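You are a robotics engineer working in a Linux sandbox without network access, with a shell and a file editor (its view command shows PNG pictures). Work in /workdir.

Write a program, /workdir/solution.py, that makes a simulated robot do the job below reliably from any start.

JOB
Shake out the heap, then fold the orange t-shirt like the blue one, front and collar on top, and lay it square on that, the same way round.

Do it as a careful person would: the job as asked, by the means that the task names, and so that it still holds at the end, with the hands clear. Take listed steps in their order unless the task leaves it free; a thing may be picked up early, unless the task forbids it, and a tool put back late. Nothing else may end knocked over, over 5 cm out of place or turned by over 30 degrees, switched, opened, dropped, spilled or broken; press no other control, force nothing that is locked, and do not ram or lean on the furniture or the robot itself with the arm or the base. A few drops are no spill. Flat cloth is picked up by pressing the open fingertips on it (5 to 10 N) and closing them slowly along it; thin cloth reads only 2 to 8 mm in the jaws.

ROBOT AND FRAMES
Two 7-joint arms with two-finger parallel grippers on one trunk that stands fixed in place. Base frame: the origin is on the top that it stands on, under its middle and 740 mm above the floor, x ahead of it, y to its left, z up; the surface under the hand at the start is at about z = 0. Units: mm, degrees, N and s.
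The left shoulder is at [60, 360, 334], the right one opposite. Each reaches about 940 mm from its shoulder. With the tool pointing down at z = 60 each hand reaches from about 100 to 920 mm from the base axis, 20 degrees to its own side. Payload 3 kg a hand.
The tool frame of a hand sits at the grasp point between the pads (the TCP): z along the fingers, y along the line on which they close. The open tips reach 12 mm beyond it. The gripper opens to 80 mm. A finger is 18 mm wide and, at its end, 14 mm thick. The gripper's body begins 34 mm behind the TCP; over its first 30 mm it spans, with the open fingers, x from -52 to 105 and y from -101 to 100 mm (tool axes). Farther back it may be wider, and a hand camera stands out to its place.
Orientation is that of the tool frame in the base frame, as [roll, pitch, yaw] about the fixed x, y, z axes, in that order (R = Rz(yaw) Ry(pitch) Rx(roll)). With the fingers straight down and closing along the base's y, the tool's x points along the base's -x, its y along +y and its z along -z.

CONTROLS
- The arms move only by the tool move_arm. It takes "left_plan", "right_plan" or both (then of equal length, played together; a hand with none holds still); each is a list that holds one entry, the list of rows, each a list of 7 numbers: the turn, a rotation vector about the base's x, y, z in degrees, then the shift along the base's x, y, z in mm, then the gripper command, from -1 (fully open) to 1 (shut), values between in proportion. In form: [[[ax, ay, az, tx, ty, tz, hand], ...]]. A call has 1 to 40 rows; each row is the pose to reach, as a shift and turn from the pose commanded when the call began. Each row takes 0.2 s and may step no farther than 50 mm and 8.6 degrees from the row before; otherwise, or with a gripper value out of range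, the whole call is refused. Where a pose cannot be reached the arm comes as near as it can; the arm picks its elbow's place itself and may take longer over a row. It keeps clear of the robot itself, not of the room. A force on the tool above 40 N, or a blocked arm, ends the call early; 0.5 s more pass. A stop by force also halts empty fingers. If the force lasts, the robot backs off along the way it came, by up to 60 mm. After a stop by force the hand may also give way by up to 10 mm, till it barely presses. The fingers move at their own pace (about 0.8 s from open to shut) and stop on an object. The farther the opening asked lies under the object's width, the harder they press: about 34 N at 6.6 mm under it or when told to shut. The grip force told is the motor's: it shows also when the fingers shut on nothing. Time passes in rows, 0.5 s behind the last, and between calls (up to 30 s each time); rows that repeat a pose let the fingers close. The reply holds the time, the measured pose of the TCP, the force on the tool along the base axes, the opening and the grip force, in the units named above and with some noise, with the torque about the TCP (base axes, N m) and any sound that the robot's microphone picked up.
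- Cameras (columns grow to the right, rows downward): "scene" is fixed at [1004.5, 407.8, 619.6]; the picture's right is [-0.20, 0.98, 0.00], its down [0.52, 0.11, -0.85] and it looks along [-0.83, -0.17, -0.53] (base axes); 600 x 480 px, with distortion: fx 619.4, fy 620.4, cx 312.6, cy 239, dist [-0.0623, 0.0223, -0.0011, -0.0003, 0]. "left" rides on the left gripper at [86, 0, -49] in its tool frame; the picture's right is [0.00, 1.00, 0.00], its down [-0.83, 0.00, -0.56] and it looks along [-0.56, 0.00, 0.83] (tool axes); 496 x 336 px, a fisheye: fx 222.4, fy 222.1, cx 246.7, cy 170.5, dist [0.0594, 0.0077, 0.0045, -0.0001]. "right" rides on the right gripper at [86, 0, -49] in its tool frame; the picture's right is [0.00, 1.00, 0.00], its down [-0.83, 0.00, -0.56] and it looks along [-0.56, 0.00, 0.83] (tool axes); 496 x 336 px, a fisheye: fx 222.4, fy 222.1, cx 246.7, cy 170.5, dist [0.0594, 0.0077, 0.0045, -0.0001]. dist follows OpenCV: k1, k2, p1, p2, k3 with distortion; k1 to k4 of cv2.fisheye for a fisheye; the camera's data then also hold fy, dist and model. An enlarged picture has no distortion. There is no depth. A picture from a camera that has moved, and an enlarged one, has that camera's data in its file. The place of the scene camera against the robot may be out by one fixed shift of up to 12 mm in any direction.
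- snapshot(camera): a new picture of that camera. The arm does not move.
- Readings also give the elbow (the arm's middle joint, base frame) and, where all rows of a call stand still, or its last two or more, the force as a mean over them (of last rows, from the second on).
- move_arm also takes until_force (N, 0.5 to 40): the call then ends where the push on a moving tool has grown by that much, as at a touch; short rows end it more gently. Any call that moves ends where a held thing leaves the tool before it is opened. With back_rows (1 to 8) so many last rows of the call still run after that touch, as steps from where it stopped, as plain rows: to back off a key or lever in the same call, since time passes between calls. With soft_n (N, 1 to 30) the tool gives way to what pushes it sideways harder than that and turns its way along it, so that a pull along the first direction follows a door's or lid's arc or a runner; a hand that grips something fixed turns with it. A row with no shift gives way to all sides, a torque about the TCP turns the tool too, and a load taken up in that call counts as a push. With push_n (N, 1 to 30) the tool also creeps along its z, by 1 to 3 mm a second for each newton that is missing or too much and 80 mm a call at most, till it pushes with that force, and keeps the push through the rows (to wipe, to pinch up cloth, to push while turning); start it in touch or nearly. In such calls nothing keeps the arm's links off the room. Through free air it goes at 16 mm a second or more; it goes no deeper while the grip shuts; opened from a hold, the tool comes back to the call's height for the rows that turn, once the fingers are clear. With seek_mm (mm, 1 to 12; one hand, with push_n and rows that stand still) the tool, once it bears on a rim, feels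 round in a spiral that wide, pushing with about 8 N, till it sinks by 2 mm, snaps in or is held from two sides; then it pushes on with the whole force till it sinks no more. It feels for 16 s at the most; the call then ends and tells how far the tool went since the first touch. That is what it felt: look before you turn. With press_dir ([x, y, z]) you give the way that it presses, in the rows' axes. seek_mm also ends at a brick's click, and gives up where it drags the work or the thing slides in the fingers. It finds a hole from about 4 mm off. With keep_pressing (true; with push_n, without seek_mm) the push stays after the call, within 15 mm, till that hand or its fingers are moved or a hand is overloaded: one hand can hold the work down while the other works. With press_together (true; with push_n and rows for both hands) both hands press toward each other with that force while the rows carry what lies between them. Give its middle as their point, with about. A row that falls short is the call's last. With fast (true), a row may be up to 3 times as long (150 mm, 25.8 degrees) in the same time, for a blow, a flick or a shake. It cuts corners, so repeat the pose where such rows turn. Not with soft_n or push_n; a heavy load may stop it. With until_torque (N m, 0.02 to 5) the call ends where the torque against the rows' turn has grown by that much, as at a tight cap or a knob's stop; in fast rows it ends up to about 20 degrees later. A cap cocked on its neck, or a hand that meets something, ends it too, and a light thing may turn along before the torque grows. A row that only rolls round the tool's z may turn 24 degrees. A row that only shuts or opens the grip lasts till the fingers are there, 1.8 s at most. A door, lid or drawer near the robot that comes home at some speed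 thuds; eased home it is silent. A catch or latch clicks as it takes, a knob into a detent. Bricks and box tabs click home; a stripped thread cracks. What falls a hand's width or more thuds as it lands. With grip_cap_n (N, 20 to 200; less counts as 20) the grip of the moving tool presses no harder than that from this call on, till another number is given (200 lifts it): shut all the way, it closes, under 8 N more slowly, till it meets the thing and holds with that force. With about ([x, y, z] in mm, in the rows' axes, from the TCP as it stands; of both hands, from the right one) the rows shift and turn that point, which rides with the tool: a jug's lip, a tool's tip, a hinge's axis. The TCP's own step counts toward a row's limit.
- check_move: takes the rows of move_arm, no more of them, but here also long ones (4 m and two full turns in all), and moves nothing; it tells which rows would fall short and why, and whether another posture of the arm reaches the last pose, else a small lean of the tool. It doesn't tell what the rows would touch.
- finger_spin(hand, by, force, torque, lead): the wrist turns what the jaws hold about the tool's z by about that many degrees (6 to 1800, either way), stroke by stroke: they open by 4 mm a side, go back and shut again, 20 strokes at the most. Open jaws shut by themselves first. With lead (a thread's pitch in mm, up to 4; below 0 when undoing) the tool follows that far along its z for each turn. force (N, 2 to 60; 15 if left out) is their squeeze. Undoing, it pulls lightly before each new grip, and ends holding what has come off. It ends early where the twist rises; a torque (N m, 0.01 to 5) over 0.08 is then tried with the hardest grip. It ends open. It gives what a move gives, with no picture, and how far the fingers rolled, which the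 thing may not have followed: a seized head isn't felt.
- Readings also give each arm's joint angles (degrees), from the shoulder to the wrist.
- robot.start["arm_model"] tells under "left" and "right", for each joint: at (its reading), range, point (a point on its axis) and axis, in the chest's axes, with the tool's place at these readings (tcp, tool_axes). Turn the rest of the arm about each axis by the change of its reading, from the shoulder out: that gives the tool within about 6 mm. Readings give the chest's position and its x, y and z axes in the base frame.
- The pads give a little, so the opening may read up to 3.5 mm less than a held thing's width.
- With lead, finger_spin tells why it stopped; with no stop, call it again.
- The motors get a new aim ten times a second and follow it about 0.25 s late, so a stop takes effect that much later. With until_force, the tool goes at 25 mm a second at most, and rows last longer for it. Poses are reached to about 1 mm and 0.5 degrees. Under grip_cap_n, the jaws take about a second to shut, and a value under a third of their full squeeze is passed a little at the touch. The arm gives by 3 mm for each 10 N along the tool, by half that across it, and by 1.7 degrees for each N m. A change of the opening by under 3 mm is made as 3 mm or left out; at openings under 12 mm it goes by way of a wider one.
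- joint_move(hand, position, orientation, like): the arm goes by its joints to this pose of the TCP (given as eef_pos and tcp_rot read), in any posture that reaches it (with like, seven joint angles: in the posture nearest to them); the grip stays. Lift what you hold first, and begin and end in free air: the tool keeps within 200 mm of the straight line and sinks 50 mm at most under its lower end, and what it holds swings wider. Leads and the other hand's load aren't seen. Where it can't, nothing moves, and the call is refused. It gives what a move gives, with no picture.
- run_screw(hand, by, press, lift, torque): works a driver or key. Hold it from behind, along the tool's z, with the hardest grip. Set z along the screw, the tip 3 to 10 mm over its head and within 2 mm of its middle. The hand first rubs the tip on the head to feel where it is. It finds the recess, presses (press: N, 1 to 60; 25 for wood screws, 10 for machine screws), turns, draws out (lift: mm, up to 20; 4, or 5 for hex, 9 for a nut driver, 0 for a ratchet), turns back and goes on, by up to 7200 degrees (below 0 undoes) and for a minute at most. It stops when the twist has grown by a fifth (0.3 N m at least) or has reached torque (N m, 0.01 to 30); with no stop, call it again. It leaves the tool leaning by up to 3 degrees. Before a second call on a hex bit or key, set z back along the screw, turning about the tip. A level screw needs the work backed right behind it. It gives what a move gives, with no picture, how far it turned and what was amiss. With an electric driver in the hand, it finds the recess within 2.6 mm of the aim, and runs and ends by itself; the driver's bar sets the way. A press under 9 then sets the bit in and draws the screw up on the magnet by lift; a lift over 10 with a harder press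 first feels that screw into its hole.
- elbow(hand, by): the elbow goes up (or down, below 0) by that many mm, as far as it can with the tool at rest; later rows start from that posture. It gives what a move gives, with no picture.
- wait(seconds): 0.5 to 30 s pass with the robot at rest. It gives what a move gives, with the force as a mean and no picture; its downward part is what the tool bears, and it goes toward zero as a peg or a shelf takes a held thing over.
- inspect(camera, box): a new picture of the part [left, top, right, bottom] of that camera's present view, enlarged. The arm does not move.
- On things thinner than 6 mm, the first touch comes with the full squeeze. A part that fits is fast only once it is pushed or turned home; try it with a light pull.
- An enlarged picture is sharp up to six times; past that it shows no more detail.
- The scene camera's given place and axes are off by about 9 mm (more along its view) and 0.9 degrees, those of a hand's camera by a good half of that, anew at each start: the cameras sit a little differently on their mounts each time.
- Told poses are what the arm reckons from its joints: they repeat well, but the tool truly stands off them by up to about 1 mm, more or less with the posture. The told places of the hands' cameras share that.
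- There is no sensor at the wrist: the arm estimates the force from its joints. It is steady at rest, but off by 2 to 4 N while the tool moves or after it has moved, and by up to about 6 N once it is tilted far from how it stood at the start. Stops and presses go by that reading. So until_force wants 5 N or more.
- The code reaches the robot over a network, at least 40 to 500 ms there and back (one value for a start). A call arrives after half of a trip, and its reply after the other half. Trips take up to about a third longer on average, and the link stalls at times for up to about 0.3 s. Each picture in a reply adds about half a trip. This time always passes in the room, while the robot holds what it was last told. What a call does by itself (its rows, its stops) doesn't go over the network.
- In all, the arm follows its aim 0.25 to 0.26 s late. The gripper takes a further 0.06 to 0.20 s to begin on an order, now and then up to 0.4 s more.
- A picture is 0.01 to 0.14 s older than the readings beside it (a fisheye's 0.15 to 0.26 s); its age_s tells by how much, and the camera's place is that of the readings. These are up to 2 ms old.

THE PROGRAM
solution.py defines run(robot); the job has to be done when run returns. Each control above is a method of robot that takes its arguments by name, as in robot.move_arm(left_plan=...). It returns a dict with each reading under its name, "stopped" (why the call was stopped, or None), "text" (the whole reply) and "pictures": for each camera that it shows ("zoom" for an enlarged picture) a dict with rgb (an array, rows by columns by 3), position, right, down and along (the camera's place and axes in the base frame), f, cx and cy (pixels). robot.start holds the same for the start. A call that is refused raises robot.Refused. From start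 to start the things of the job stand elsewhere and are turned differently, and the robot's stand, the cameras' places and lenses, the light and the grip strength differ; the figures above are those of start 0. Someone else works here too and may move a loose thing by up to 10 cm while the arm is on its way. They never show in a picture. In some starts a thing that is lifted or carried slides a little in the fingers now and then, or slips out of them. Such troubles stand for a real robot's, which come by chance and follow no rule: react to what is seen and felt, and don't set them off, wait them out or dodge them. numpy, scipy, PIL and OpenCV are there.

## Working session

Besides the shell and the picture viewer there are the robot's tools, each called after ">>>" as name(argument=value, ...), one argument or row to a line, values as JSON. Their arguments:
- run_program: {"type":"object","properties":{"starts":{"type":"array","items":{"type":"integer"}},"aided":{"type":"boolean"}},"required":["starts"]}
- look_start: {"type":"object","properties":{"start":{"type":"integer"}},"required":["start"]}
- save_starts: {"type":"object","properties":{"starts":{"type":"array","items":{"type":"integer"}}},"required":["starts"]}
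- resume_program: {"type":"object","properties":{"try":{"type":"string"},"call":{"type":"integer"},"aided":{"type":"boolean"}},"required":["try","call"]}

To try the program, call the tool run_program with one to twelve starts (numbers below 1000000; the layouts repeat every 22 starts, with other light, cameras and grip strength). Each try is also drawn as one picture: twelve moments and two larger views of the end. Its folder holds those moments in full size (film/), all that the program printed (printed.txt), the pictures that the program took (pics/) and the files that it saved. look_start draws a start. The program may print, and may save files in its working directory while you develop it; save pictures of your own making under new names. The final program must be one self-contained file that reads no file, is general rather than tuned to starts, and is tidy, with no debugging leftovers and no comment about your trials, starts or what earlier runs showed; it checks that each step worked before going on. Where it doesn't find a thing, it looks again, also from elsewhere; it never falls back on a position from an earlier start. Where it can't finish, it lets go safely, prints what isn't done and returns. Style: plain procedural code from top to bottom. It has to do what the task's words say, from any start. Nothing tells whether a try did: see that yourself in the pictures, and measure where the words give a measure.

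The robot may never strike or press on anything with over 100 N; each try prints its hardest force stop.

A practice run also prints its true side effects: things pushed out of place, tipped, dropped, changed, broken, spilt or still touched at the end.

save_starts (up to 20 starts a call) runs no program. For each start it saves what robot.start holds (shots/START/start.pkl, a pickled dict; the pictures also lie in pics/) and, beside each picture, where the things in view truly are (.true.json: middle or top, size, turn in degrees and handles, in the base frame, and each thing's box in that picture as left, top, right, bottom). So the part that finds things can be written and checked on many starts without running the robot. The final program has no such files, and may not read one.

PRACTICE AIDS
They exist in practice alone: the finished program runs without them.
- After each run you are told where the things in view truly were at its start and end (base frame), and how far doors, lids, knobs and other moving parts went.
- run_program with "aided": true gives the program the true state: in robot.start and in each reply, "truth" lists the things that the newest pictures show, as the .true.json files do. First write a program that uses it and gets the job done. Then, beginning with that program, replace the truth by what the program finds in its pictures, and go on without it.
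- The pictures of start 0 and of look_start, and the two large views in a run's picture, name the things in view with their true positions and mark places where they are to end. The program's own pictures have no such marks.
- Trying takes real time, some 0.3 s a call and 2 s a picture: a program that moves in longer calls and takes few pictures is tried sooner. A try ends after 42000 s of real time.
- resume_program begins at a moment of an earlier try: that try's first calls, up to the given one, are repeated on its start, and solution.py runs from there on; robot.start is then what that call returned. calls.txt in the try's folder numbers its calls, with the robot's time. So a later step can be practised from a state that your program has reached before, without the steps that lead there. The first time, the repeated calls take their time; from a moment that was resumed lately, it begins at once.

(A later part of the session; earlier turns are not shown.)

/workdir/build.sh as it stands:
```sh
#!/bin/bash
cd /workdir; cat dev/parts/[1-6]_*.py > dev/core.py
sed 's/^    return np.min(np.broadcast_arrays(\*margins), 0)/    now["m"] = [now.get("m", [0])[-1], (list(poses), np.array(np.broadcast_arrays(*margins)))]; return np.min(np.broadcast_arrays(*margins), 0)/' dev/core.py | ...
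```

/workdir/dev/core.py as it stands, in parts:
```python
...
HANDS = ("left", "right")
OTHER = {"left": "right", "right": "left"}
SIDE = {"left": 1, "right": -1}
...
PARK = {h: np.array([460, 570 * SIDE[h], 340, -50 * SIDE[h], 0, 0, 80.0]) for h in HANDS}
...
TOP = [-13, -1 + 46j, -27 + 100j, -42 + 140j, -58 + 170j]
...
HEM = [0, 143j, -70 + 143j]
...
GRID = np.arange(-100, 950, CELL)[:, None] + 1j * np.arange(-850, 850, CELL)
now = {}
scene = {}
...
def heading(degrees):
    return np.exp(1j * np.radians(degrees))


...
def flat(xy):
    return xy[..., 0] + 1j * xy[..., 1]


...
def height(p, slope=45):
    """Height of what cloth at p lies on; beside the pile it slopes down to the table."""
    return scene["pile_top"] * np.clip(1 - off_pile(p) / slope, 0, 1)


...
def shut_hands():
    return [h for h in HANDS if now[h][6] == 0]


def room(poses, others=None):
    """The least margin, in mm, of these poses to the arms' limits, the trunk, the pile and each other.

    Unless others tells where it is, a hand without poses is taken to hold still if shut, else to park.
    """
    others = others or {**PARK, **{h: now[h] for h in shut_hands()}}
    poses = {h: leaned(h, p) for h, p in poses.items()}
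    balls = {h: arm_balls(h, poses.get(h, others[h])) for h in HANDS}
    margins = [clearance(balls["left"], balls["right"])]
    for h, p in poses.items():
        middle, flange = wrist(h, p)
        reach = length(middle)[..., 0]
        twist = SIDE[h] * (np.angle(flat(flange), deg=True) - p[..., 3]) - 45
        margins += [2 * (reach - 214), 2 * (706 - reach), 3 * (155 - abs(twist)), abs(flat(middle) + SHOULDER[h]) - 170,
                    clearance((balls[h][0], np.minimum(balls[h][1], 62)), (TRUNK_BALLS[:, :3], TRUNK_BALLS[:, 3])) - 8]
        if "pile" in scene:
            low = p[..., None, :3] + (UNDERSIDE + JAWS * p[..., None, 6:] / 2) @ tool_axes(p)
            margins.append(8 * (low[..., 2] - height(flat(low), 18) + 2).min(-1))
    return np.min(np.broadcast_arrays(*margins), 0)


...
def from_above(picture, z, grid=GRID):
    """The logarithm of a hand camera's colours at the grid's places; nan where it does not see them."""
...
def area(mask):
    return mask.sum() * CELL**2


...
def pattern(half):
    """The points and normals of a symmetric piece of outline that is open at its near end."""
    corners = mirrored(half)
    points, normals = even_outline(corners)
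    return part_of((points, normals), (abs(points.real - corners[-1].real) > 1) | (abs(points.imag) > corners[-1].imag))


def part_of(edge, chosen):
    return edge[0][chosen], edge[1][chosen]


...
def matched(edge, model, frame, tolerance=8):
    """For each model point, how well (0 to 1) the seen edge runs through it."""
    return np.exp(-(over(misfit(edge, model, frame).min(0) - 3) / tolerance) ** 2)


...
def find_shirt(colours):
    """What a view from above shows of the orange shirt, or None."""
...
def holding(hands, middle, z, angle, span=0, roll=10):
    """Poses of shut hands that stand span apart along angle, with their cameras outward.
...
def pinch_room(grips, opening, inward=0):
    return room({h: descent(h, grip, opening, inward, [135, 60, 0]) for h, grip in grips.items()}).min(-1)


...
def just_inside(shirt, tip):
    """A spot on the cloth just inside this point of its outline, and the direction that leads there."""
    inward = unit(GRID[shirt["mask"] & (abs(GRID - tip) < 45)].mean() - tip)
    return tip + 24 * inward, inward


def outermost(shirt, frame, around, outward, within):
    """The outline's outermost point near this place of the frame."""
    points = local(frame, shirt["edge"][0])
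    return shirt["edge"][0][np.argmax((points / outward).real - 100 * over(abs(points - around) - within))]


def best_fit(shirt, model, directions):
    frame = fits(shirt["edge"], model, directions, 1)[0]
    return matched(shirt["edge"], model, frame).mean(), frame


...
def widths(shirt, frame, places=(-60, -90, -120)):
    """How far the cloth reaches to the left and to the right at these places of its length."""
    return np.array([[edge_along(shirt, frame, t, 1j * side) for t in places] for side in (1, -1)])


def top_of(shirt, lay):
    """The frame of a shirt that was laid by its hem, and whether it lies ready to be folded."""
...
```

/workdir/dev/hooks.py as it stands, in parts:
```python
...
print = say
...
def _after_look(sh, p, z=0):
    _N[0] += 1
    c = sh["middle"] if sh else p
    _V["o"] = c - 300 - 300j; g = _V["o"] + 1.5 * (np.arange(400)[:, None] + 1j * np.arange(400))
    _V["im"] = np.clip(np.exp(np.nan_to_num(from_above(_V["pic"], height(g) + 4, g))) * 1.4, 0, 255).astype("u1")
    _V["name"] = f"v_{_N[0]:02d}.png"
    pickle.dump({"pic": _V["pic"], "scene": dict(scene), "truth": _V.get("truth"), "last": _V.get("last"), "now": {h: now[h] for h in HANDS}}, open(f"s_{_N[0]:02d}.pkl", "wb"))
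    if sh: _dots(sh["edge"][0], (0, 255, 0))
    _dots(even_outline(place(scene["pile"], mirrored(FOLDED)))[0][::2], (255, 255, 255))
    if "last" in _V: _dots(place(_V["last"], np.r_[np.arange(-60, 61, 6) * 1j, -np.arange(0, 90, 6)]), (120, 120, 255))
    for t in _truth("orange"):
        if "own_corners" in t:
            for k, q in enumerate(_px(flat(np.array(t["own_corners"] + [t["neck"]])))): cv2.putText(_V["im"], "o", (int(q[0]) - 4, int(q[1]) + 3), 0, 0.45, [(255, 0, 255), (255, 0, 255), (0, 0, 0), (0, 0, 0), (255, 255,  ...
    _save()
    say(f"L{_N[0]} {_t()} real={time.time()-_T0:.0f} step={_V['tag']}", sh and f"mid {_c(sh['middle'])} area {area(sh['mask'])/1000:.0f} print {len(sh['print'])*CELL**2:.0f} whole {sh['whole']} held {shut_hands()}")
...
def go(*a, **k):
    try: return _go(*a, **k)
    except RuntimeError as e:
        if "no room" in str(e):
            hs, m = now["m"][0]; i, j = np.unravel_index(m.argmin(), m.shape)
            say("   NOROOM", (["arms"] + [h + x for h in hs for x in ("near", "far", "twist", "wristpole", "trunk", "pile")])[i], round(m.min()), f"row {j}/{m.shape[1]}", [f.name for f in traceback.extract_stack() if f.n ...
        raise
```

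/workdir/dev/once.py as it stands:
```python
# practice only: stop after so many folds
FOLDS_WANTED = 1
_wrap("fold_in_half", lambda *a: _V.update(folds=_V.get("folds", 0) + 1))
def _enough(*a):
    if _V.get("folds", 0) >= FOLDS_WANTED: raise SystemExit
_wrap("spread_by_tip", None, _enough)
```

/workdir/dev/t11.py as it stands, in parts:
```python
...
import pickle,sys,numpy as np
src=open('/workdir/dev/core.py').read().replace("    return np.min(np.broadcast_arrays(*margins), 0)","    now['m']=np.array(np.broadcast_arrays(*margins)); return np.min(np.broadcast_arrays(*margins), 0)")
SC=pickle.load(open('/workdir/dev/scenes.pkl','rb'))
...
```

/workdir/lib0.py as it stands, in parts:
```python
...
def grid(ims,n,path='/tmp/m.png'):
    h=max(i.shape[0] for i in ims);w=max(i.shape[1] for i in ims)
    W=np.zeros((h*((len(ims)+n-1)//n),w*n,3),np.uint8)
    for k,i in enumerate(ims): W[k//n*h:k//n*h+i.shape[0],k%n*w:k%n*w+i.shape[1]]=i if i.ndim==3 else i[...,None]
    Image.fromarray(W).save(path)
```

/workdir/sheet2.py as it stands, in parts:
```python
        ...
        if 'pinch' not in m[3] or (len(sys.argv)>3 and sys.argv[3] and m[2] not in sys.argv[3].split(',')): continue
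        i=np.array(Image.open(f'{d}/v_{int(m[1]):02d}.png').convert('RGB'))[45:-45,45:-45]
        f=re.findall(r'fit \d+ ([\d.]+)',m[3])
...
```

```bash
cd /workdir; cat brief.sh; ./brief.sh 038; python3 fold.py 038
```

```text
#!/bin/bash
cd /workdir; date
for d in runs/$1_*; do s=${d##*start}; echo "== $s (L$((s%22))): $(grep -o 'step=[a-zX]*' $d/log.txt | cut -c6- | tr '\n' ' ') $(grep ^end $d/log.txt)"; grep -E 'broken|Error|Not done|lies folded|letting|  folded|widths' $d/log.txt | cut -c1-150 | uniq -c | sed 's/^ *1 //' | head -${2:-8}; done
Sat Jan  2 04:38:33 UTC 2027
== 176 (L0): start line line line tips tips tipsX line line line tips tipsX line line line tips tips tipsX line line line tips tips  end t=534 c=214 real=3890
      4 step broken off: the shirt is out of reach
== 177 (L1): start line line line tips tips line tips tipsX line line line line line tips tips hem sleeve corner  end t=545 c=210 real=3508
step broken off: the shirt is out of reach
   widths [[167, 214, 217, 195, 144, 143, 143, 144, 142, 144, 0], [170, 218, 205, 189, 145, 145, 146, 144, 141, 152, 0]] [[[-312, -141, 16], [-315, 13
   widths [[90, 92, 94, 94, 93, 93, 98, 105, 125, 123, 0], [87, 88, 88, 89, 89, 92, 95, 114, 141, 127, 0]] [[[-292, -129, 24], [-295, 116, 30], [-98, 
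   widths [[90, 92, 97, 96, 93, 95, 95, 92, 81, 70, 0], [87, 88, 90, 89, 92, 89, 87, 98, 101, 86, 0]] [[[-268, -92, 34], [-329, 1, 12], [-99, 42, 14],
step broken off: the left hand holds no cloth
== 179 (L3): start line line line lineX lineX line tips tips hem sleeve folded  end t=338 c=143 real=2520
step broken off: the shirt is out of reach
step broken off: no room for the move
   widths [[170, 208, 191, 169, 146, 139, 0, 0, 0, 0, 0], [168, 157, 149, 154, 156, 105, 0, 0, 0, 0, 0]] [[[-137, 150, 14], [-104, -129, 14], [-48, -1
   widths [[97, 97, 92, 90, 88, 86, 0, 0, 0, 0, 0], [79, 76, 81, 83, 87, 88, 0, 0, 0, 0, 0]] [[[-135, 26, 20], [-110, -11, 31], [-47, -5, 27], [-81, 2
   folded None size 180 184
== 180 (L4): start line line line tips tipsX line line line tips tips line tips tips hem line tips tips  end t=456 c=177 real=3670
step broken off: the shirt is out of reach
== 183 (L7): start line tips tips hem sleeve corner foldedX line tips tipsX line tips tips hem sleeve corner  end t=546 c=233 real=3511
   widths [[127, 156, 139, 125, 134, 147, 151, 40, 0, 0, 0], [169, 190, 179, 163, 147, 146, 150, 139, 0, 0, 0]] [[[-222, -140, 8], [-191, 122, 9], [-6
   widths [[97, 93, 101, 105, 134, 147, 116, 29, 0, 0, 0], [96, 95, 96, 95, 94, 113, 124, 96, 0, 0, 0]] [[[-190, -84, 25], [-170, 104, 13], [-85, 44, 
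   widths [[94, 93, 91, 82, 86, 79, 60, 39, 0, 0, 0], [98, 95, 96, 95, 91, 85, 79, 60, 0, 0, 0]] [[[-184, -37, 17], [-145, 36, 35], [-83, 41, 12], [-8
step broken off: no room for the move
   widths [[99, 98, 89, 77, 88, 79, 60, 40, 0, 0, 0], [98, 95, 96, 95, 91, 88, 79, 63, 0, 0, 0]] [[[-184, -37, 17], [-144, 32, 32], [-80, 42, 17], [-8
step broken off: no room for the move
   widths [[141, 181, 168, 138, 163, 156, 143, 0, 0, 0, 0], [168, 195, 183, 168, 150, 148, 148, 0, 0, 0, 0]] [[[-181, -121, 5], [-166, 149, 22], [-70,
   widths [[88, 83, 76, 133, 138, 116, 58, 0, 0, 0, 0], [93, 95, 95, 95, 90, 88, 85, 0, 0, 0, 0]] [[[-173, -58, 38], [-126, 98, 16], [-69, -1, 8], [-7
== 185 (L9): start line line line tips tipsX tipsX line line line tips tips line tips tips hem sleeve sleeve foldedX foldedX foldedX foldedX line line line line line tips  end t=629 c=280 real=3958
step broken off: the shirt is out of reach
step broken off: no room for the move
   widths [[171, 185, 174, 160, 149, 148, 0, 0, 0, 0, 0], [147, 159, 160, 144, 155, 134, 0, 0, 0, 0, 0]] [[[-145, 157, 20], [-126, -117, 13], [-68, -1
   widths [[99, 103, 99, 93, 91, 88, 0, 0, 0, 0, 0], [80, 79, 85, 84, 87, 81, 0, 0, 0, 0, 0]] [[[-156, 27, 30], [-135, -48, 35], [-64, -1, 30], [-73, 
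   widths [[84, 85, 91, 90, 94, 90, 0, 0, 0, 0, 0], [80, 81, 85, 86, 87, 91, 0, 0, 0, 0, 0]] [[[-159, 25, 26], [-135, -50, 35], [-65, -12, 29], [-73, 
step broken off: no room for the move
   widths [[86, 85, 91, 93, 91, 90, 0, 0, 0, 0, 0], [80, 79, 85, 84, 90, 91, 0, 0, 0, 0, 0]] [[[-159, 25, 26], [-135, -50, 35], [-65, -12, 29], [-73, 
step broken off: no room for the move
== 187 (L11): start line line line tips tips line tips tips hem sleeve corner folded  end t=332 c=150 real=2269
   widths [[174, 214, 214, 199, 146, 144, 144, 144, 141, 141, 141], [178, 188, 181, 178, 146, 146, 146, 146, 143, 151, 64]] [[[-320, -143, 26], [-351,
   widths [[89, 89, 89, 86, 84, 84, 96, 114, 126, 129, 1], [80, 83, 83, 83, 83, 83, 85, 88, 90, 93, 4]] [[[-335, -30, 12], [-321, 107, 17], [-97, 31, 
   widths [[89, 89, 89, 89, 84, 84, 91, 91, 86, 76, 16], [80, 80, 80, 80, 80, 83, 85, 88, 90, 93, 4]] [[[-335, -30, 12], [-319, 19, 23], [-97, 31, 15]
   folded ('(-2,1)@-1', 3) size 205 171
The orange t-shirt lies folded on the blue one.
== 190 (L14): start line line line tips tips line tips tips hem sleeve corner foldedX foldedX line tips  end t=406 c=184 real=2491
   widths [[177, 184, 169, 154, 144, 144, 141, 138, 138, 0, 0], [164, 167, 157, 142, 142, 145, 145, 148, 158, 0, 0]] [[[-282, -153, 26], [-286, 123, 7
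   widths [[89, 92, 92, 91, 91, 101, 119, 128, 118, 0, 0], [87, 87, 84, 85, 85, 82, 102, 138, 125, 0, 0]] [[[-251, -129, 21], [-255, 107, 11], [-67, -
   widths [[89, 92, 94, 94, 94, 86, 79, 76, 73, 0, 0], [87, 87, 87, 87, 90, 85, 92, 88, 78, 0, 0]] [[[-255, -19, 6], [-245, 25, 23], [-68, -13, 14], [
step broken off: no room for the move
   widths [[89, 97, 97, 94, 96, 89, 79, 76, 73, 0, 0], [87, 87, 87, 87, 87, 87, 92, 85, 83, 0, 0]] [[[-255, -20, 6], [-245, 27, 24], [-70, -11, 13], [
step broken off: no room for the move
   widths [[92, 94, 94, 96, 96, 91, 79, 76, 76, 0, 0], [84, 87, 87, 87, 90, 87, 95, 85, 80, 0, 0]] [[[-255, -19, 6], [-245, 27, 24], [-72, -10, 13], [
step broken off: the shirt is out of reach
== 193 (L17): start line line line line line tips tips line line line line line tips tips tipsX line line line tips  end t=454 c=184 real=3621
step broken off: the shirt is out of reach
== 195 (L19): start line line line tips tips hem line tips tips hem sleeve corner folded  end t=442 c=173 real=2979
   widths [[162, 216, 215, 197, 145, 142, 141, 140, 136, 132, 0], [172, 209, 197, 183, 141, 142, 145, 149, 152, 156, 0]] [[[-305, -151, 7], [-307, 111
   widths [[88, 93, 94, 93, 92, 99, 115, 130, 126, 21, 0], [87, 88, 87, 90, 91, 97, 108, 129, 152, 126, 0]] [[[-291, -140, 14], [-280, 106, 14], [-89,
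   widths [[88, 93, 94, 96, 90, 76, 75, 72, 61, 32, 0], [87, 88, 86, 82, 83, 81, 80, 76, 74, 68, 0]] [[[-260, -37, 24], [-249, 48, 37], [-91, 45, 21],
   folded None size 217 206
== 206 (L8): start line line line tips tips tips hem line tips tips hem line tips tips  end t=410 c=167 real=3170
== 213 (L15): start line line line tips tips line tips tips hem line tips tipsX tipsX line line line tips  end t=457 c=174 real=3634
step broken off: the shirt is out of reach
step broken off: no room for the move
```

View /tmp/m.png

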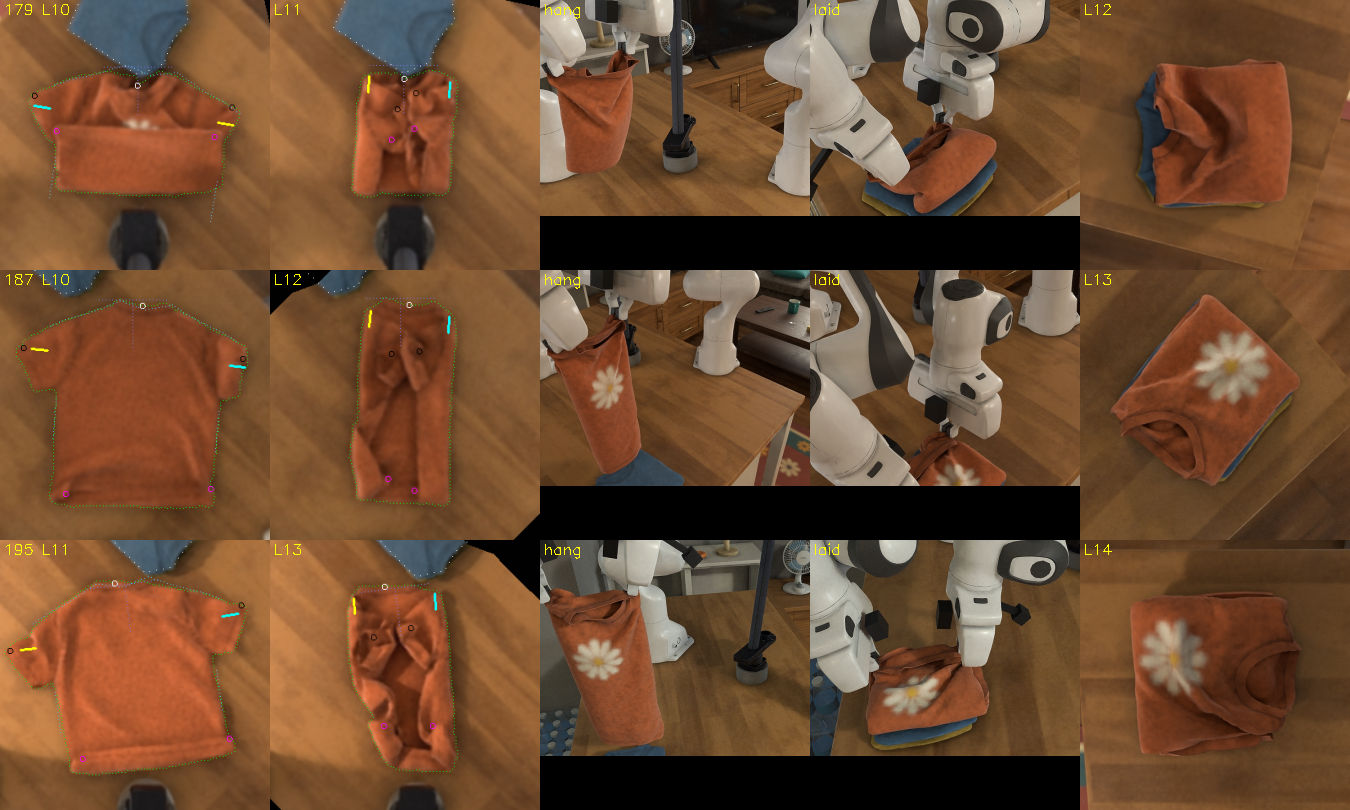

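```bash
cd /workdir && grep -h -B0 "NOROOM" runs/038_*/log.txt | cut -c1-170; echo; for s in 176 180; do echo "=== $s"; grep -v "fit " runs/038_start$s/log.txt | cut -c1-190 | head -34; done; cat sheet2.py | head -8
```

```text
   NOROOM arms -86 row 7/10 ['lay_in_line', 'shake_and_lay', 'lift']
--
   NOROOM rightpile -34 row 6/7 ['fold', 'fold_in_half', 'pinch']
--
   NOROOM arms -8 row 3/10 ['lay_by_tips', 'shake_and_lay', 'lift']
--
   NOROOM arms -96 row 6/10 ['lay_in_line', 'shake_and_lay', 'lift']
--
   NOROOM leftpile -191 row 6/7 ['fold', 'fold_in_half', 'pinch']
--
   NOROOM leftpile -153 row 6/7 ['fold', 'fold_in_half', 'pinch']
--
   NOROOM leftpile -153 row 6/7 ['fold', 'fold_in_half', 'pinch']
--
   NOROOM leftpile -148 row 6/7 ['fold', 'fold_in_half', 'pinch']
--
   NOROOM rightpile -66 row 6/7 ['fold', 'fold_in_half', 'pinch']
--
   NOROOM rightpile -84 row 6/7 ['fold', 'fold_in_half', 'pinch']
--
   NOROOM arms -116 row 5/10 ['lay_in_line', 'shake_and_lay', 'lift']

=== 176
survey t=20 c=15 (395.86512415349887+246.28216704288937j) ('(534,-1)@-135', 42, [651.0, 257.0, 257.0, 528.0], [[3.3, 9.6, -3.5, 0.2, -0.6, 0.2], [0.6, 1.7, -0.3, 0.2, -0.3, 0.8]])
   pile (534,2)@-136 []
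L1 t=32 c=19 real=43 step=start mid (398,245) area 28 print 1181 whole True held []
   pinch t=44 c=23 l[479, 214, 18, -45, 0, 0] op 4.0 [z18.7 F9 4.0]
   laid line (277,-49)@-112 t=54 c=26 l[380, 200, 150, -112, 0, 0] op 3.9
   pile (529,-3)@-134 [([537.0, -4.0, 30.0], 136.0), ([536.0, -12.0, 10.0], 133.0)]
L2 t=58 c=29 real=299 step=line mid (327,92) area 36 print 1000 whole False held ['left']
L3 t=65 c=33 real=339 step=line mid (327,90) area 35 print 700 whole False held []
   pinch t=82 c=37 r[249, -28, 14, 75, 0, 0] op 3.4 [z15.6 F1 3.4]
   laid line (277,49)@112 t=92 c=40 r[380, -200, 150, 112, 0, 0] op 3.3
   pile (534,-1)@-135 [([537.0, -4.0, 30.0], 136.0), ([536.0, -12.0, 10.0], 133.0)]
L4 t=95 c=43 real=558 step=line mid (328,-43) area 37 print 0 whole False held ['right']
   pinch t=108 c=47 l[287, 110, 15, -90, 0, 0] op 5.1 [z16.1 F3 5.1]
   laid tips (399,4)@15 t=117 c=50 l[181, 81, 100, -75, 4, -1] op 5.0 r[249, -171, 100, 105, 15, 4] op 3.3
L5 t=123 c=54 real=883 step=tips mid (273,-18) area 46 print 94 whole True held ['right']
   pinch t=135 c=58 l[380, 4, 15, -150, 0, 0] op 4.2 [z16.2 F2 4.2]
   laid tips (405,0)@0 t=145 c=61 l[215, 125, 100, -90, 11, -4] op 4.1 r[215, -125, 100, 90, 11, 4] op 3.3
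   pile (530,-4)@-135 [([537.0, -4.0, 30.0], 136.0), ([536.0, -12.0, 10.0], 133.0)]
L6 t=150 c=65 real=1166 step=tips mid (301,4) area 72 print 4150 whole True held ['left']
step broken off: the shirt is out of reach
   recover t=150 c=65 l[215, 125, 100, -90, 11, -4] op 4.1 r[334, -9, 442, 90, 0, 22] op 34.3 ['[z16.2 F2', '4.2]']
   pile (537,-4)@-135 []
L7 t=163 c=71 real=1213 step=tipsX mid (305,8) area 75 print 4456 whole True held []
   pinch t=179 c=76 r[313, -155, 15, 90, 0, 0] op 2.3 [z16.4 F2 2.3]
   laid line (277,49)@112 t=189 c=79 r[380, -200, 150, 112, 0, 0] op 2.3
L8 t=192 c=82 real=1407 step=line mid (321,-51) area 38 print 1256 whole False held ['right']
L9 t=200 c=86 real=1442 step=line mid (322,-57) area 40 print 1050 whole False held []
   pinch t=212 c=90 l[303, 90, 16, -90, 0, 0] op 6.5 [z17.7 F6 6.5]
   laid line (277,-49)@-112 t=222 c=93 l[380, 200, 150, -112, 0, 0] op 6.2
   pile (529,-3)@-134 [([537.0, -4.0, 30.0], 136.0), ([536.0, -12.0, 10.0], 133.0)]
L10 t=225 c=96 real=1709 step=line mid (316,80) area 47 print 4800 whole False held ['left']
   pinch t=237 c=100 r[240, -49, 15, 90, 0, 0] op 3.9 [z15.9 F2 3.9]
   laid tips (384,34)@15 t=246 c=103 l[166, 111, 100, -75, 15, -6] op 5.5 r[234, -141, 100, 105, 11, 3] op 3.6
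L11 t=252 c=107 real=2038 step=tips mid (226,8) area 41 print 494 whole True held ['left']
=== 180
survey t=22 c=15 (442.4617805755396+286.38433003597123j) ('(627,104)@-140', 42, [697.0, 257.0, 257.0, 527.0], [[2.8, 0.3, -4.6, 0.5, -0.3, -0.4], [-0.9, 4.1, -1.4, 0.5, -0.3, 0.6]])
   pile (626,108)@-140 []
L1 t=35 c=19 real=45 step=start mid (442,285) area 28 print 919 whole True held []
   pinch t=47 c=23 l[484, 360, 15, -105, 0, 0] op 3.7 [z16.2 F2 3.7]
   laid line (277,-49)@-112 t=58 c=26 l[380, 200, 150, -112, 0, 0] op 3.5
L2 t=62 c=29 real=303 step=line mid (324,70) area 34 print 1944 whole False held ['left']
L3 t=70 c=33 real=346 step=line mid (326,70) area 34 print 1519 whole False held []
   pinch t=84 c=37 r[261, -65, 14, 90, 0, 0] op 3.2 [z15.3 F2 3.2]
   laid line (277,49)@112 t=94 c=40 r[380, -200, 150, 112, 0, 0] op 3.0
   pile (623,104)@-141 [([629.0, 104.0, 30.0], 130.0), ([628.0, 97.0, 10.0], 128.0)]
L4 t=98 c=43 real=514 step=line mid (317,-33) area 56 print 3856 whole False held ['right']
   pinch t=112 c=47 l[312, 125, 14, -90, 0, 0] op 5.1 [z15.7 F2 5.1]
   laid tips (480,-15)@0 t=121 c=50 l[290, 115, 100, -90, 0, 0] op 5.1 r[290, -145, 100, 90, 0, 0] op 3.0
L5 t=127 c=54 real=810 step=tips mid (328,-8) area 40 print 2800 whole True held ['right']
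step broken off: the shirt is out of reach
   recover t=127 c=54 l[410, -7, 442, -90, 0, -22] op 34.2 r[290, -145, 100, 90, 0, 0] op 3.0 ['[z15.7 F2', '5.1]']
L6 t=140 c=60 real=854 step=tipsX mid (329,-9) area 40 print 2694 whole True held []
   pinch t=157 c=65 l[280, 135, 15, -90, 0, 0] op 4.3 [z16.0 F1 4.3]
   laid line (277,-49)@-112 t=167 c=68 l[380, 200, 150, -112, 0, 0] op 4.2
L7 t=170 c=71 real=1103 step=line mid (352,73) area 34 print 2994 whole False held ['left']
L8 t=179 c=75 real=1147 step=line mid (348,82) area 36 print 3112 whole False held []
   pinch t=191 c=79 r[317, -69, 14, 90, 0, 0] op 4.3 [z15.5 F2 4.3]
   laid line (277,49)@112 t=203 c=82 r[380, -200, 150, 112, 0, 0] op 4.2
L9 t=206 c=85 real=1358 step=line mid (314,-33) area 49 print 2131 whole False held ['right']
   pinch t=219 c=89 l[220, 111, 15, -75, 0, 0] op 4.0 [z16.1 F1 4.0]
   laid tips (480,0)@0 t=229 c=92 l[290, 130, 100, -90, 0, 0] op 3.8 r[290, -130, 100, 90, 0, 0] op 4.2
L10 t=234 c=96 real=1654 step=tips mid (380,3) area 58 print 1812 whole True held ['right']
L11 t=244 c=101 real=1689 step=tips mid (383,5) area 57 print 1981 whole True held []
   pinch t=265 c=106 r[487, -93, 14, 105, 0, 0] op 4.3 [z15.6 F0 4.3]
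   laid line (277,49)@112 t=277 c=109 r[380, -200, 150, 112, 0, 0] op 4.2
L12 t=280 c=112 real=1939 step=line mid (306,-32) area 37 print 2456 whole False held ['right']
   pinch t=293 c=116 l[260, 119, 15, -90, 0, 0] op 5.0 [z15.8 F4 5.0]
   laid tips (480,15)@0 t=304 c=119 l[290, 145, 100, -90, 0, 0] op 4.6 r[290, -115, 100, 90, 0, 0] op 4.2
L13 t=310 c=123 real=2288 step=tips mid (364,37) area 59 print 1350 whole True held ['right']
# sheet2.py <try> <starts,comma> [steps,comma] [size]: looks with a pinch drawn or of the given steps, cropped
from lib0 import *
import glob,sys,re
T=sys.argv[1]; S=int(sys.argv[4]) if len(sys.argv)>4 else 200; ims=[]; n=1600//S
for s in sys.argv[2].split(','):
    d=f'runs/{T}_start{s}'; txt=open(d+'/log.txt').read(); r=[]
    for m in re.finditer(r'^L(\d+) .*step=(\w+).*\n((?:   .*\n)*)',txt,re.M):
        if 'pinch' not in m[3] or (len(sys.argv)>3 and sys.argv[3] and m[2] not in sys.argv[3].split(',')): continue
```

```bash
cd /workdir && python3 sheet2.py 038 176,180,193 "" 200 2>&1 | tail -3
```

```text
(no output)
```

```bash
cd /workdir && cat > all.py <<'E'
# all.py <try> <starts,> [size] [cols]: every look but the 'line' ones without a pinch
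from lib0 import *
import sys,re
T=sys.argv[1]; S=int(sys.argv[3]) if len(sys.argv)>3 else 200; n=int(sys.argv[4]) if len(sys.argv)>4 else 1600//S; ims=[]
for s in sys.argv[2].split(','):
    d=f'runs/{T}_start{s}'; txt=open(d+'/log.txt').read()
    for m in re.finditer(r'^L(\d+) .*step=(\w+).*\n((?:(?:   |step).*\n)*)',txt,re.M):
        if m[2] in('line','start') and 'pinch' not in m[3] and 'broken' not in m[3]: continue
        i=np.array(Image.open(f'{d}/v_{int(m[1]):02d}.png').convert('RGB'))[30:-30,30:-30]; i=cv2.resize(i,(S,S),interpolation=cv2.INTER_AREA)
        ims.append(cv2.putText(i,f'{s} {m[1]} {m[2]}'+(' !' if 'broken' in m[3] else ''),(2,12),0,.45,(255,255,0),1))
    ims+=[np.zeros((S,S,3),'u1')]*(-len(ims)%n)
grid(ims,n)
E
python3 all.py 038 176,180,193
```

```text
(no output)
```

View /tmp/m.png

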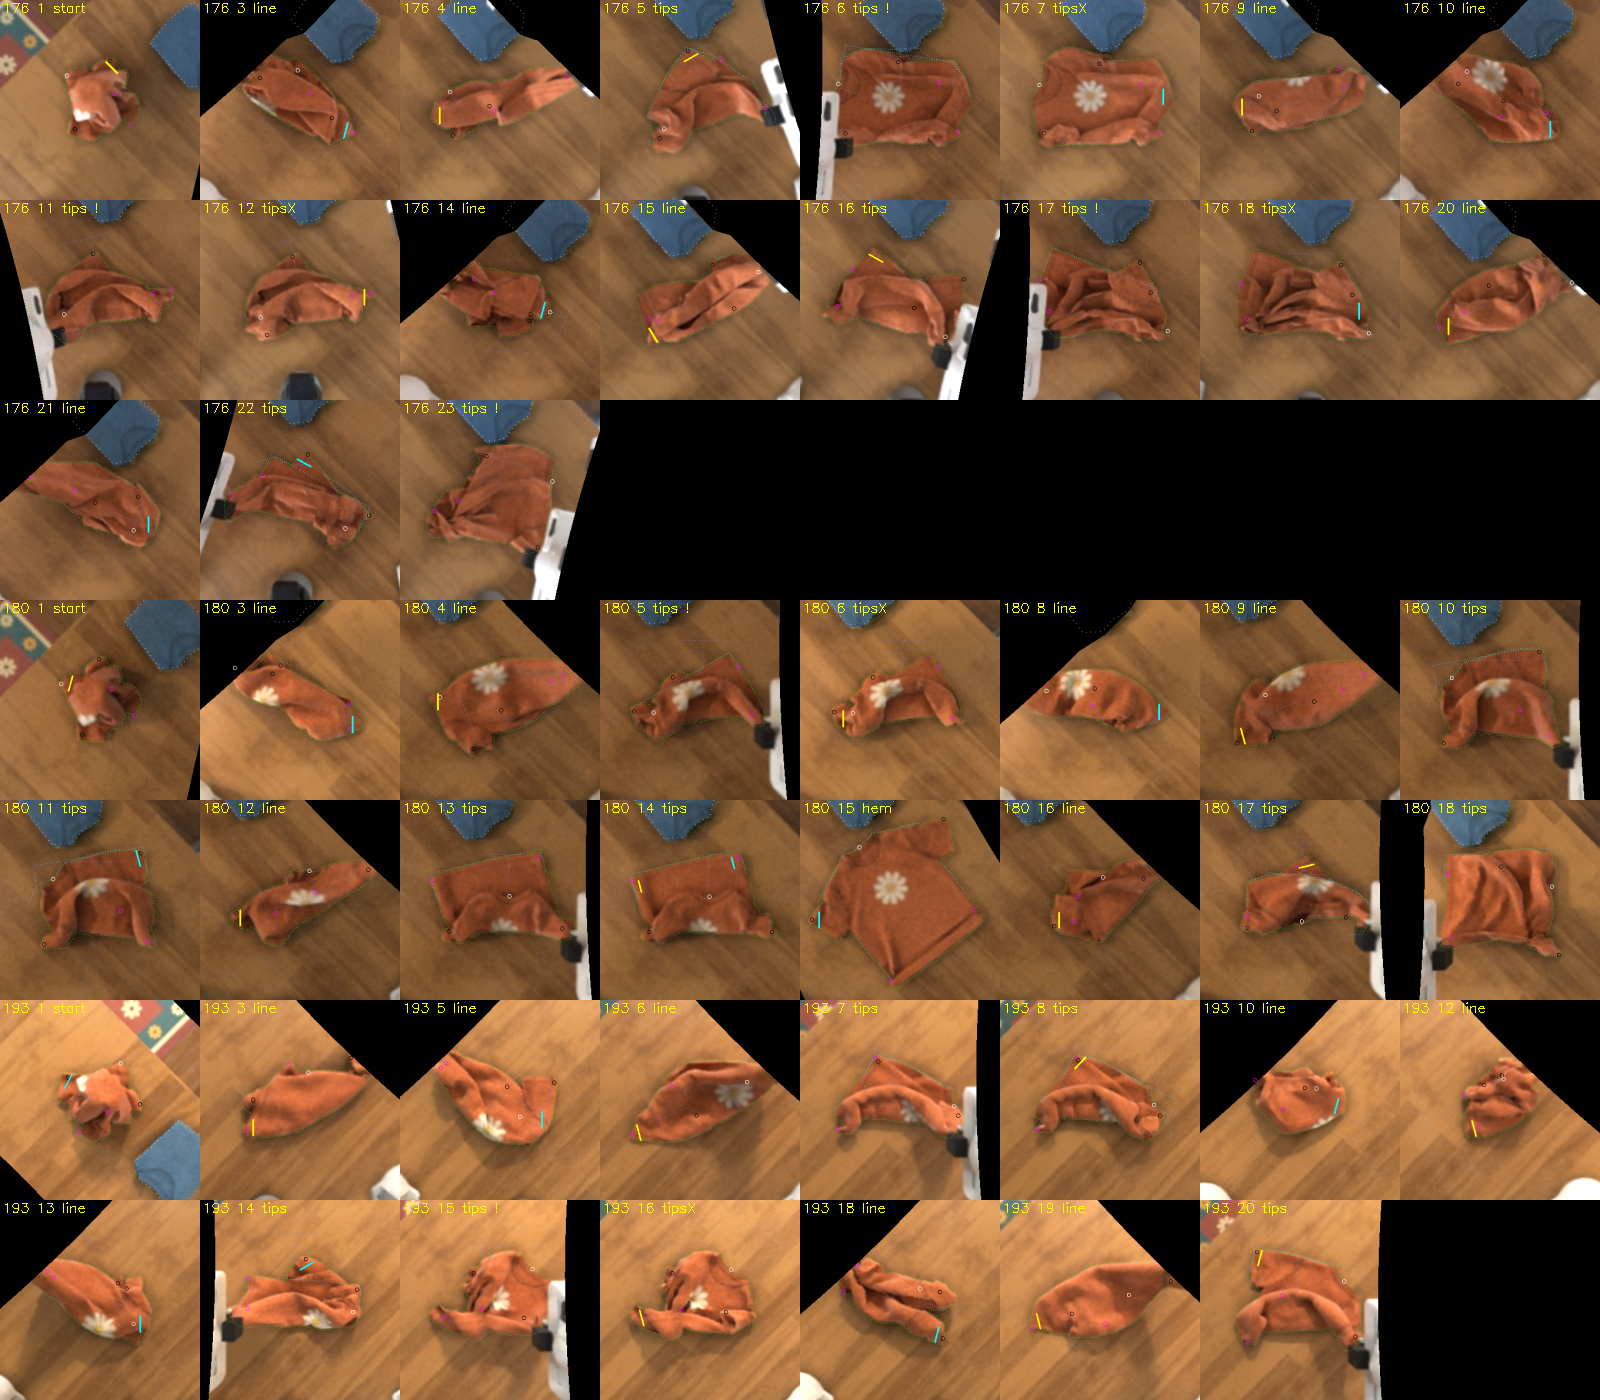

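```bash
cd /workdir && python3 all.py 038 177,206,213,187,195
```

```text
(no output)
```

View /tmp/m.png

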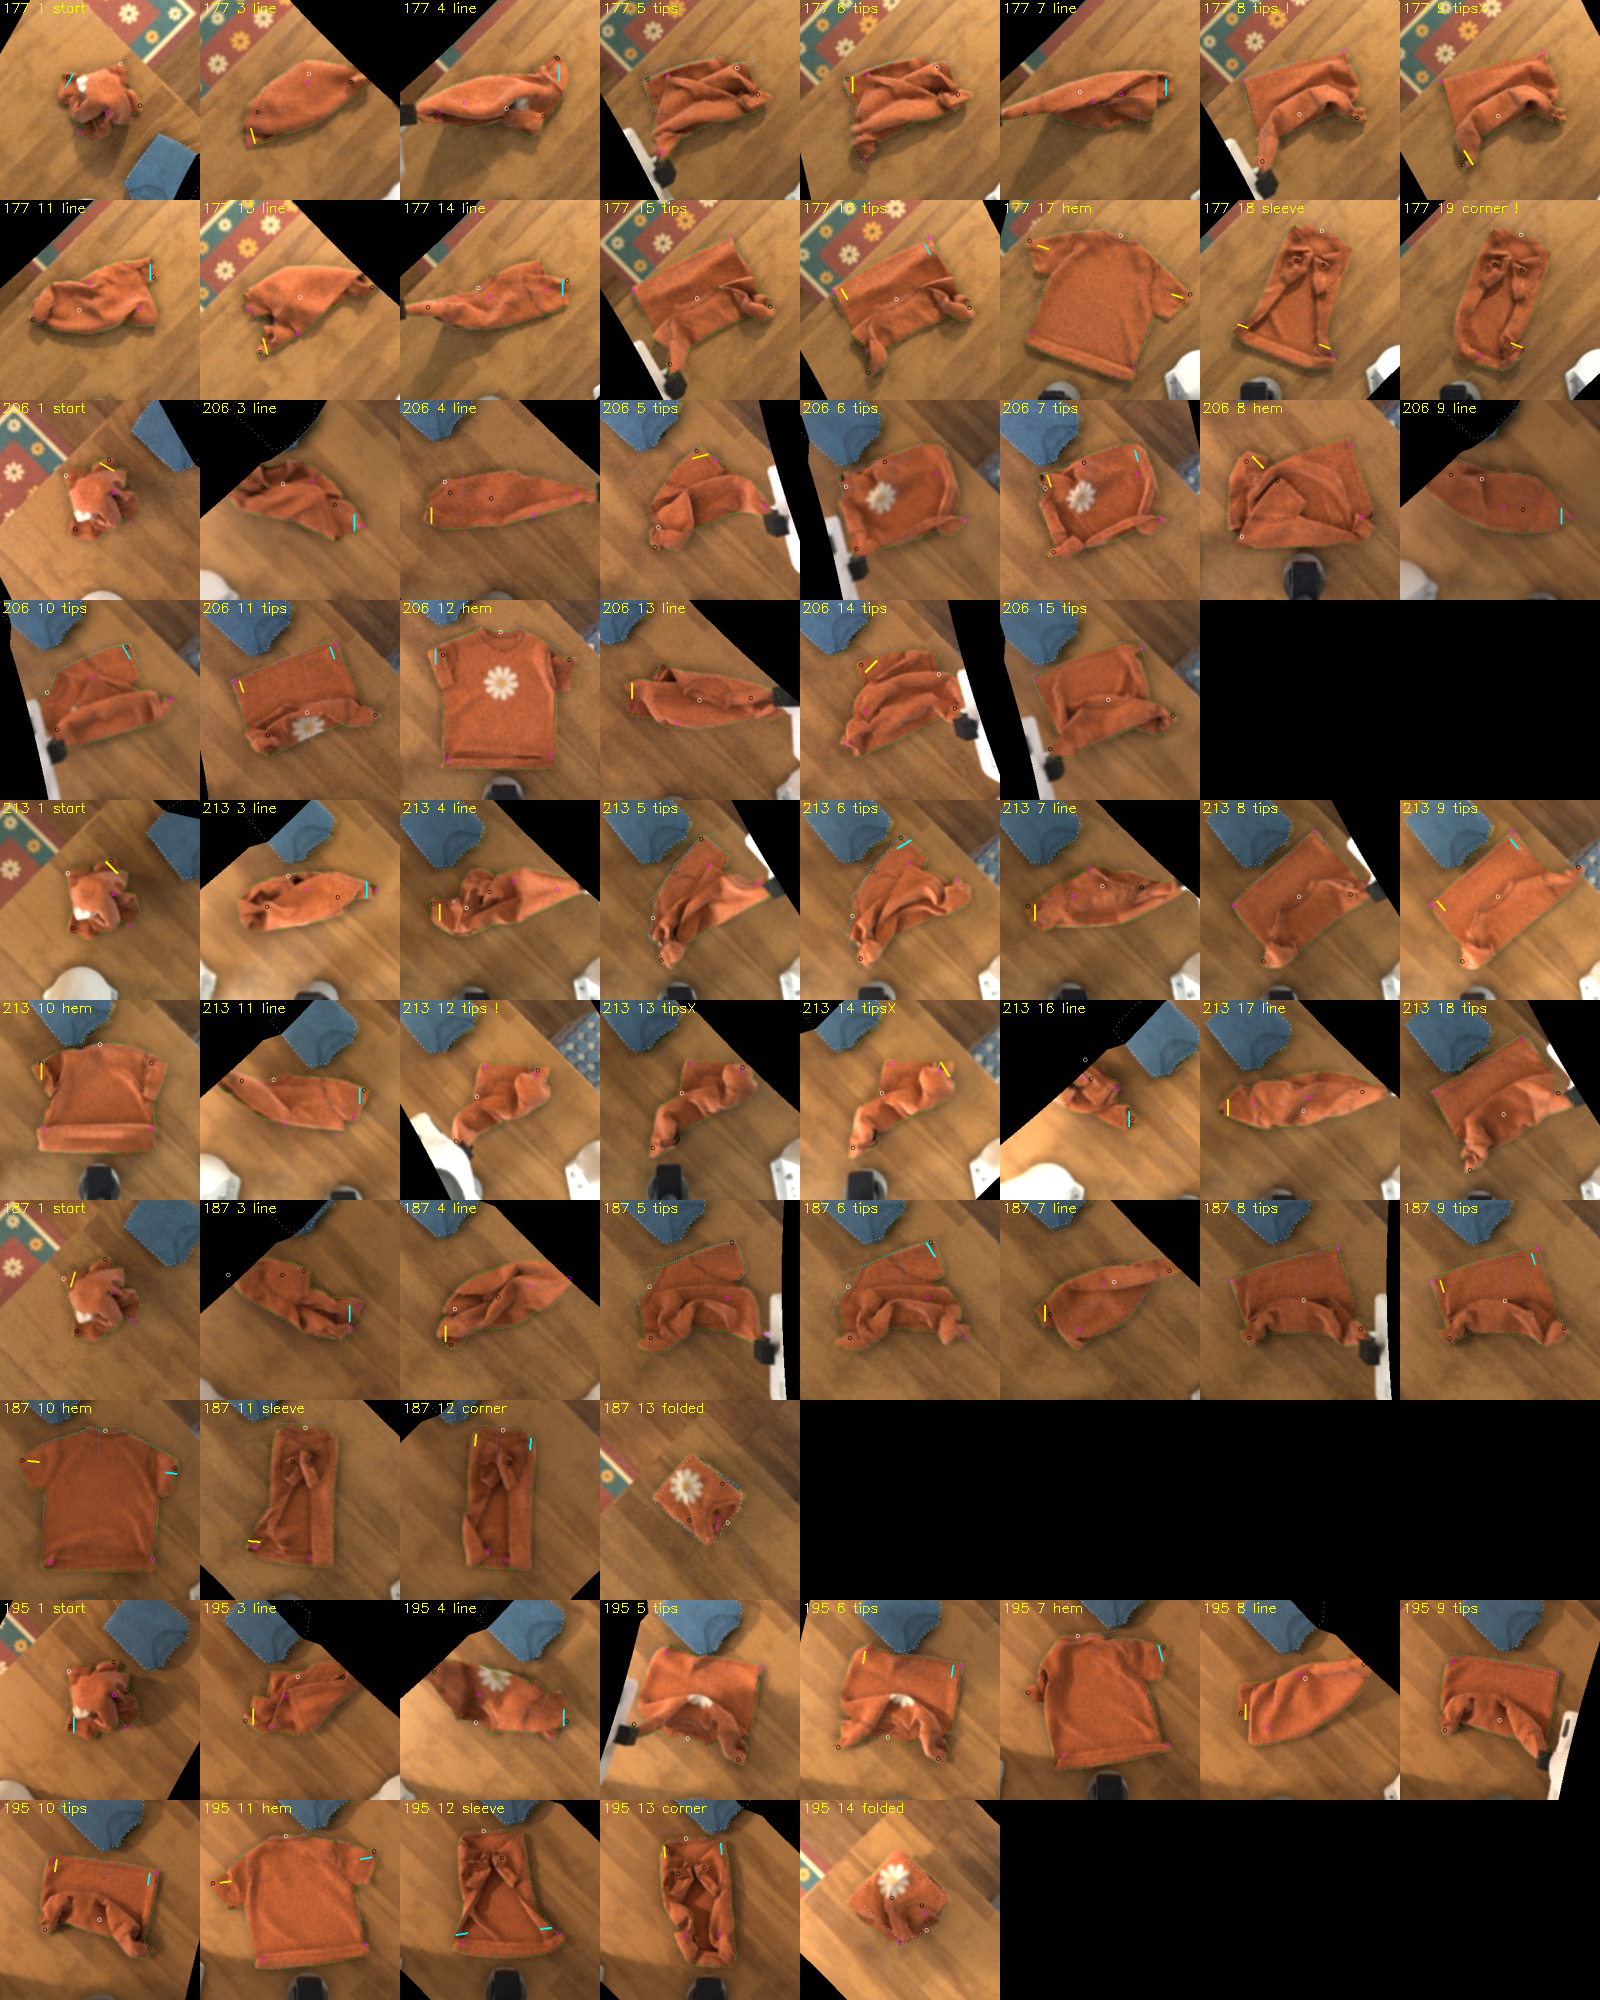

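```bash
cd /workdir && cat > dev/st.py <<'E'
# helpers to replay perception on saved looks
import pickle,sys,glob,re,numpy as np,cv2
src=open('/workdir/dev/core.py').read().replace("    return np.min(np.broadcast_arrays(*margins), 0)","    now['m']=(list(poses),np.array(np.broadcast_arrays(*margins))); return np.min(np.broadcast_arrays(*margins), 0)")
exec(src)
def why(j=None):
    hs,m=now['m']; m=m.reshape(len(m),-1) if j is None else m[:,j].reshape(len(m),-1); i,k=np.unravel_index(m.argmin(),m.shape)
    return (["arms"]+[h+x for h in hs for x in ("near","far","twist","wristpole","trunk","pile")])[i]+f"@{k} {m.min():.0f}"
def load(T,s,n):
    d=pickle.load(open(f'/workdir/runs/{T}_start{s}/s_{n:02d}.pkl','rb')); scene.clear(); scene.update(d['scene']); now.update(d.get('now') or {h:PARK[h] for h in HANDS})
    d['shirt']=find_shirt(from_above(d['pic'],height(GRID)+4))
    t=[t for t in d['truth'] or [] if 'orange' in t['name'] and 'own_corners' in t]
    d['P']=flat(np.array(t[0]['own_corners']+[t[0]['neck']])) if t else None
    return d
def looks(Ts,steps):
    for T in Ts:
        for f in sorted(glob.glob(f'/workdir/runs/{T}_start*/log.txt')):
            s=f.split('start')[-1].split('/')[0]
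            for m in re.finditer(r'^L(\d+) .*step=(\w+)(.*)',open(f).read(),re.M):
                if m[2] in steps: yield T,s,int(m[1]),m[2],m[3]
E
cat > /tmp/a.py <<'E'
exec(open('/workdir/dev/st.py').read())
for s,n in ((176,6),(176,11),(176,17),(176,23),(180,5),(177,8),(193,15),(213,12)):
    d=load('038',s,n); sh=d['shirt']; lay=d['last']; free=[h for h in HANDS if h not in shut_hands()][0]
    spot,inw=just_inside(sh,outermost(sh,lay,-40+40j*SIDE[free],1,150))
    angles=90+np.arange(-120,121,15); sp=pinch_room(holding([free],spot,0,angles),40); k=sp.argmax()
    print(s,n,free,'spot',np.round(spot),'keeper',now[OTHER[free]].round(),'best',angles[k],why(k),'| hem',round(best_fit(sh,pattern(HEM),lay[1]*heading(np.arange(-24,25,3)))[0],2),'area',area(sh['mask']))
for s,n in ((213,10),(195,7),(179,10)):
    d=load('038',s,n); sh=d['shirt']; fr,ok=top_of(sh,d['last'])
    model = pattern(TOP + [-165 + 170j, -175 + 145j, -260 + 145j]); model = part_of(model, (model[0].real > -58))
    print(s,n,ok,matched(sh['edge'],model,fr).mean().round(2),widths(sh,fr).tolist(),len(sh['print'])*6.25)
E
python3 /tmp/a.py
```

```text
176 6 right spot (407+88j) keeper [215. 125. 100. -90.  11.  -4.   0.] best -30 arms@0 -59 | hem 0.68 area 71850.0
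176 11 right spot (320+25j) keeper [166. 111. 100. -75.  15.  -6.   0.] best -30 arms@1 -30 | hem 0.54 area 41375.0
176 17 right spot (376+110j) keeper [215. 125. 100. -90.  11.  -4.   0.] best -30 arms@1 -86 | hem 0.63 area 55418.75
176 23 left spot (400-89j) keeper [ 168. -106.  100.   75.   13.    5.    0.] best -30 arms@0 -45 | hem 0.49 area 63681.25
180 5 left spot (423-75j) keeper [ 290. -145.  100.   90.    0.    0.    0.] best -15 arms@1 -30 | hem 0.72 area 40437.5
177 8 right spot (387+80j) keeper [195.  38. 100. -60.   0.   0.   0.] best -30 arms@2 -45 | hem 0.97 area 50262.5
193 15 left spot (437-83j) keeper [ 290. -140.  100.   90.    0.    0.    0.] best -30 arms@1 -37 | hem 0.46 area 44256.25
213 12 right spot (307-59j) keeper [136.  13. 120. -52.  20.  -9.   0.] best -30 arms@0 -62 | hem 0.5 area 31587.5
213 10 False 0.87 [[149.0, 137.0, 121.0], [172.0, 194.0, 180.0]] 0.0
195 7 False 0.58 [[113.0, 159.0, 153.0], [177.0, 224.0, 214.0]] 0.0
179 10 True 0.82 [[170.0, 208.0, 191.0], [168.0, 157.0, 149.0]] 137.5
```

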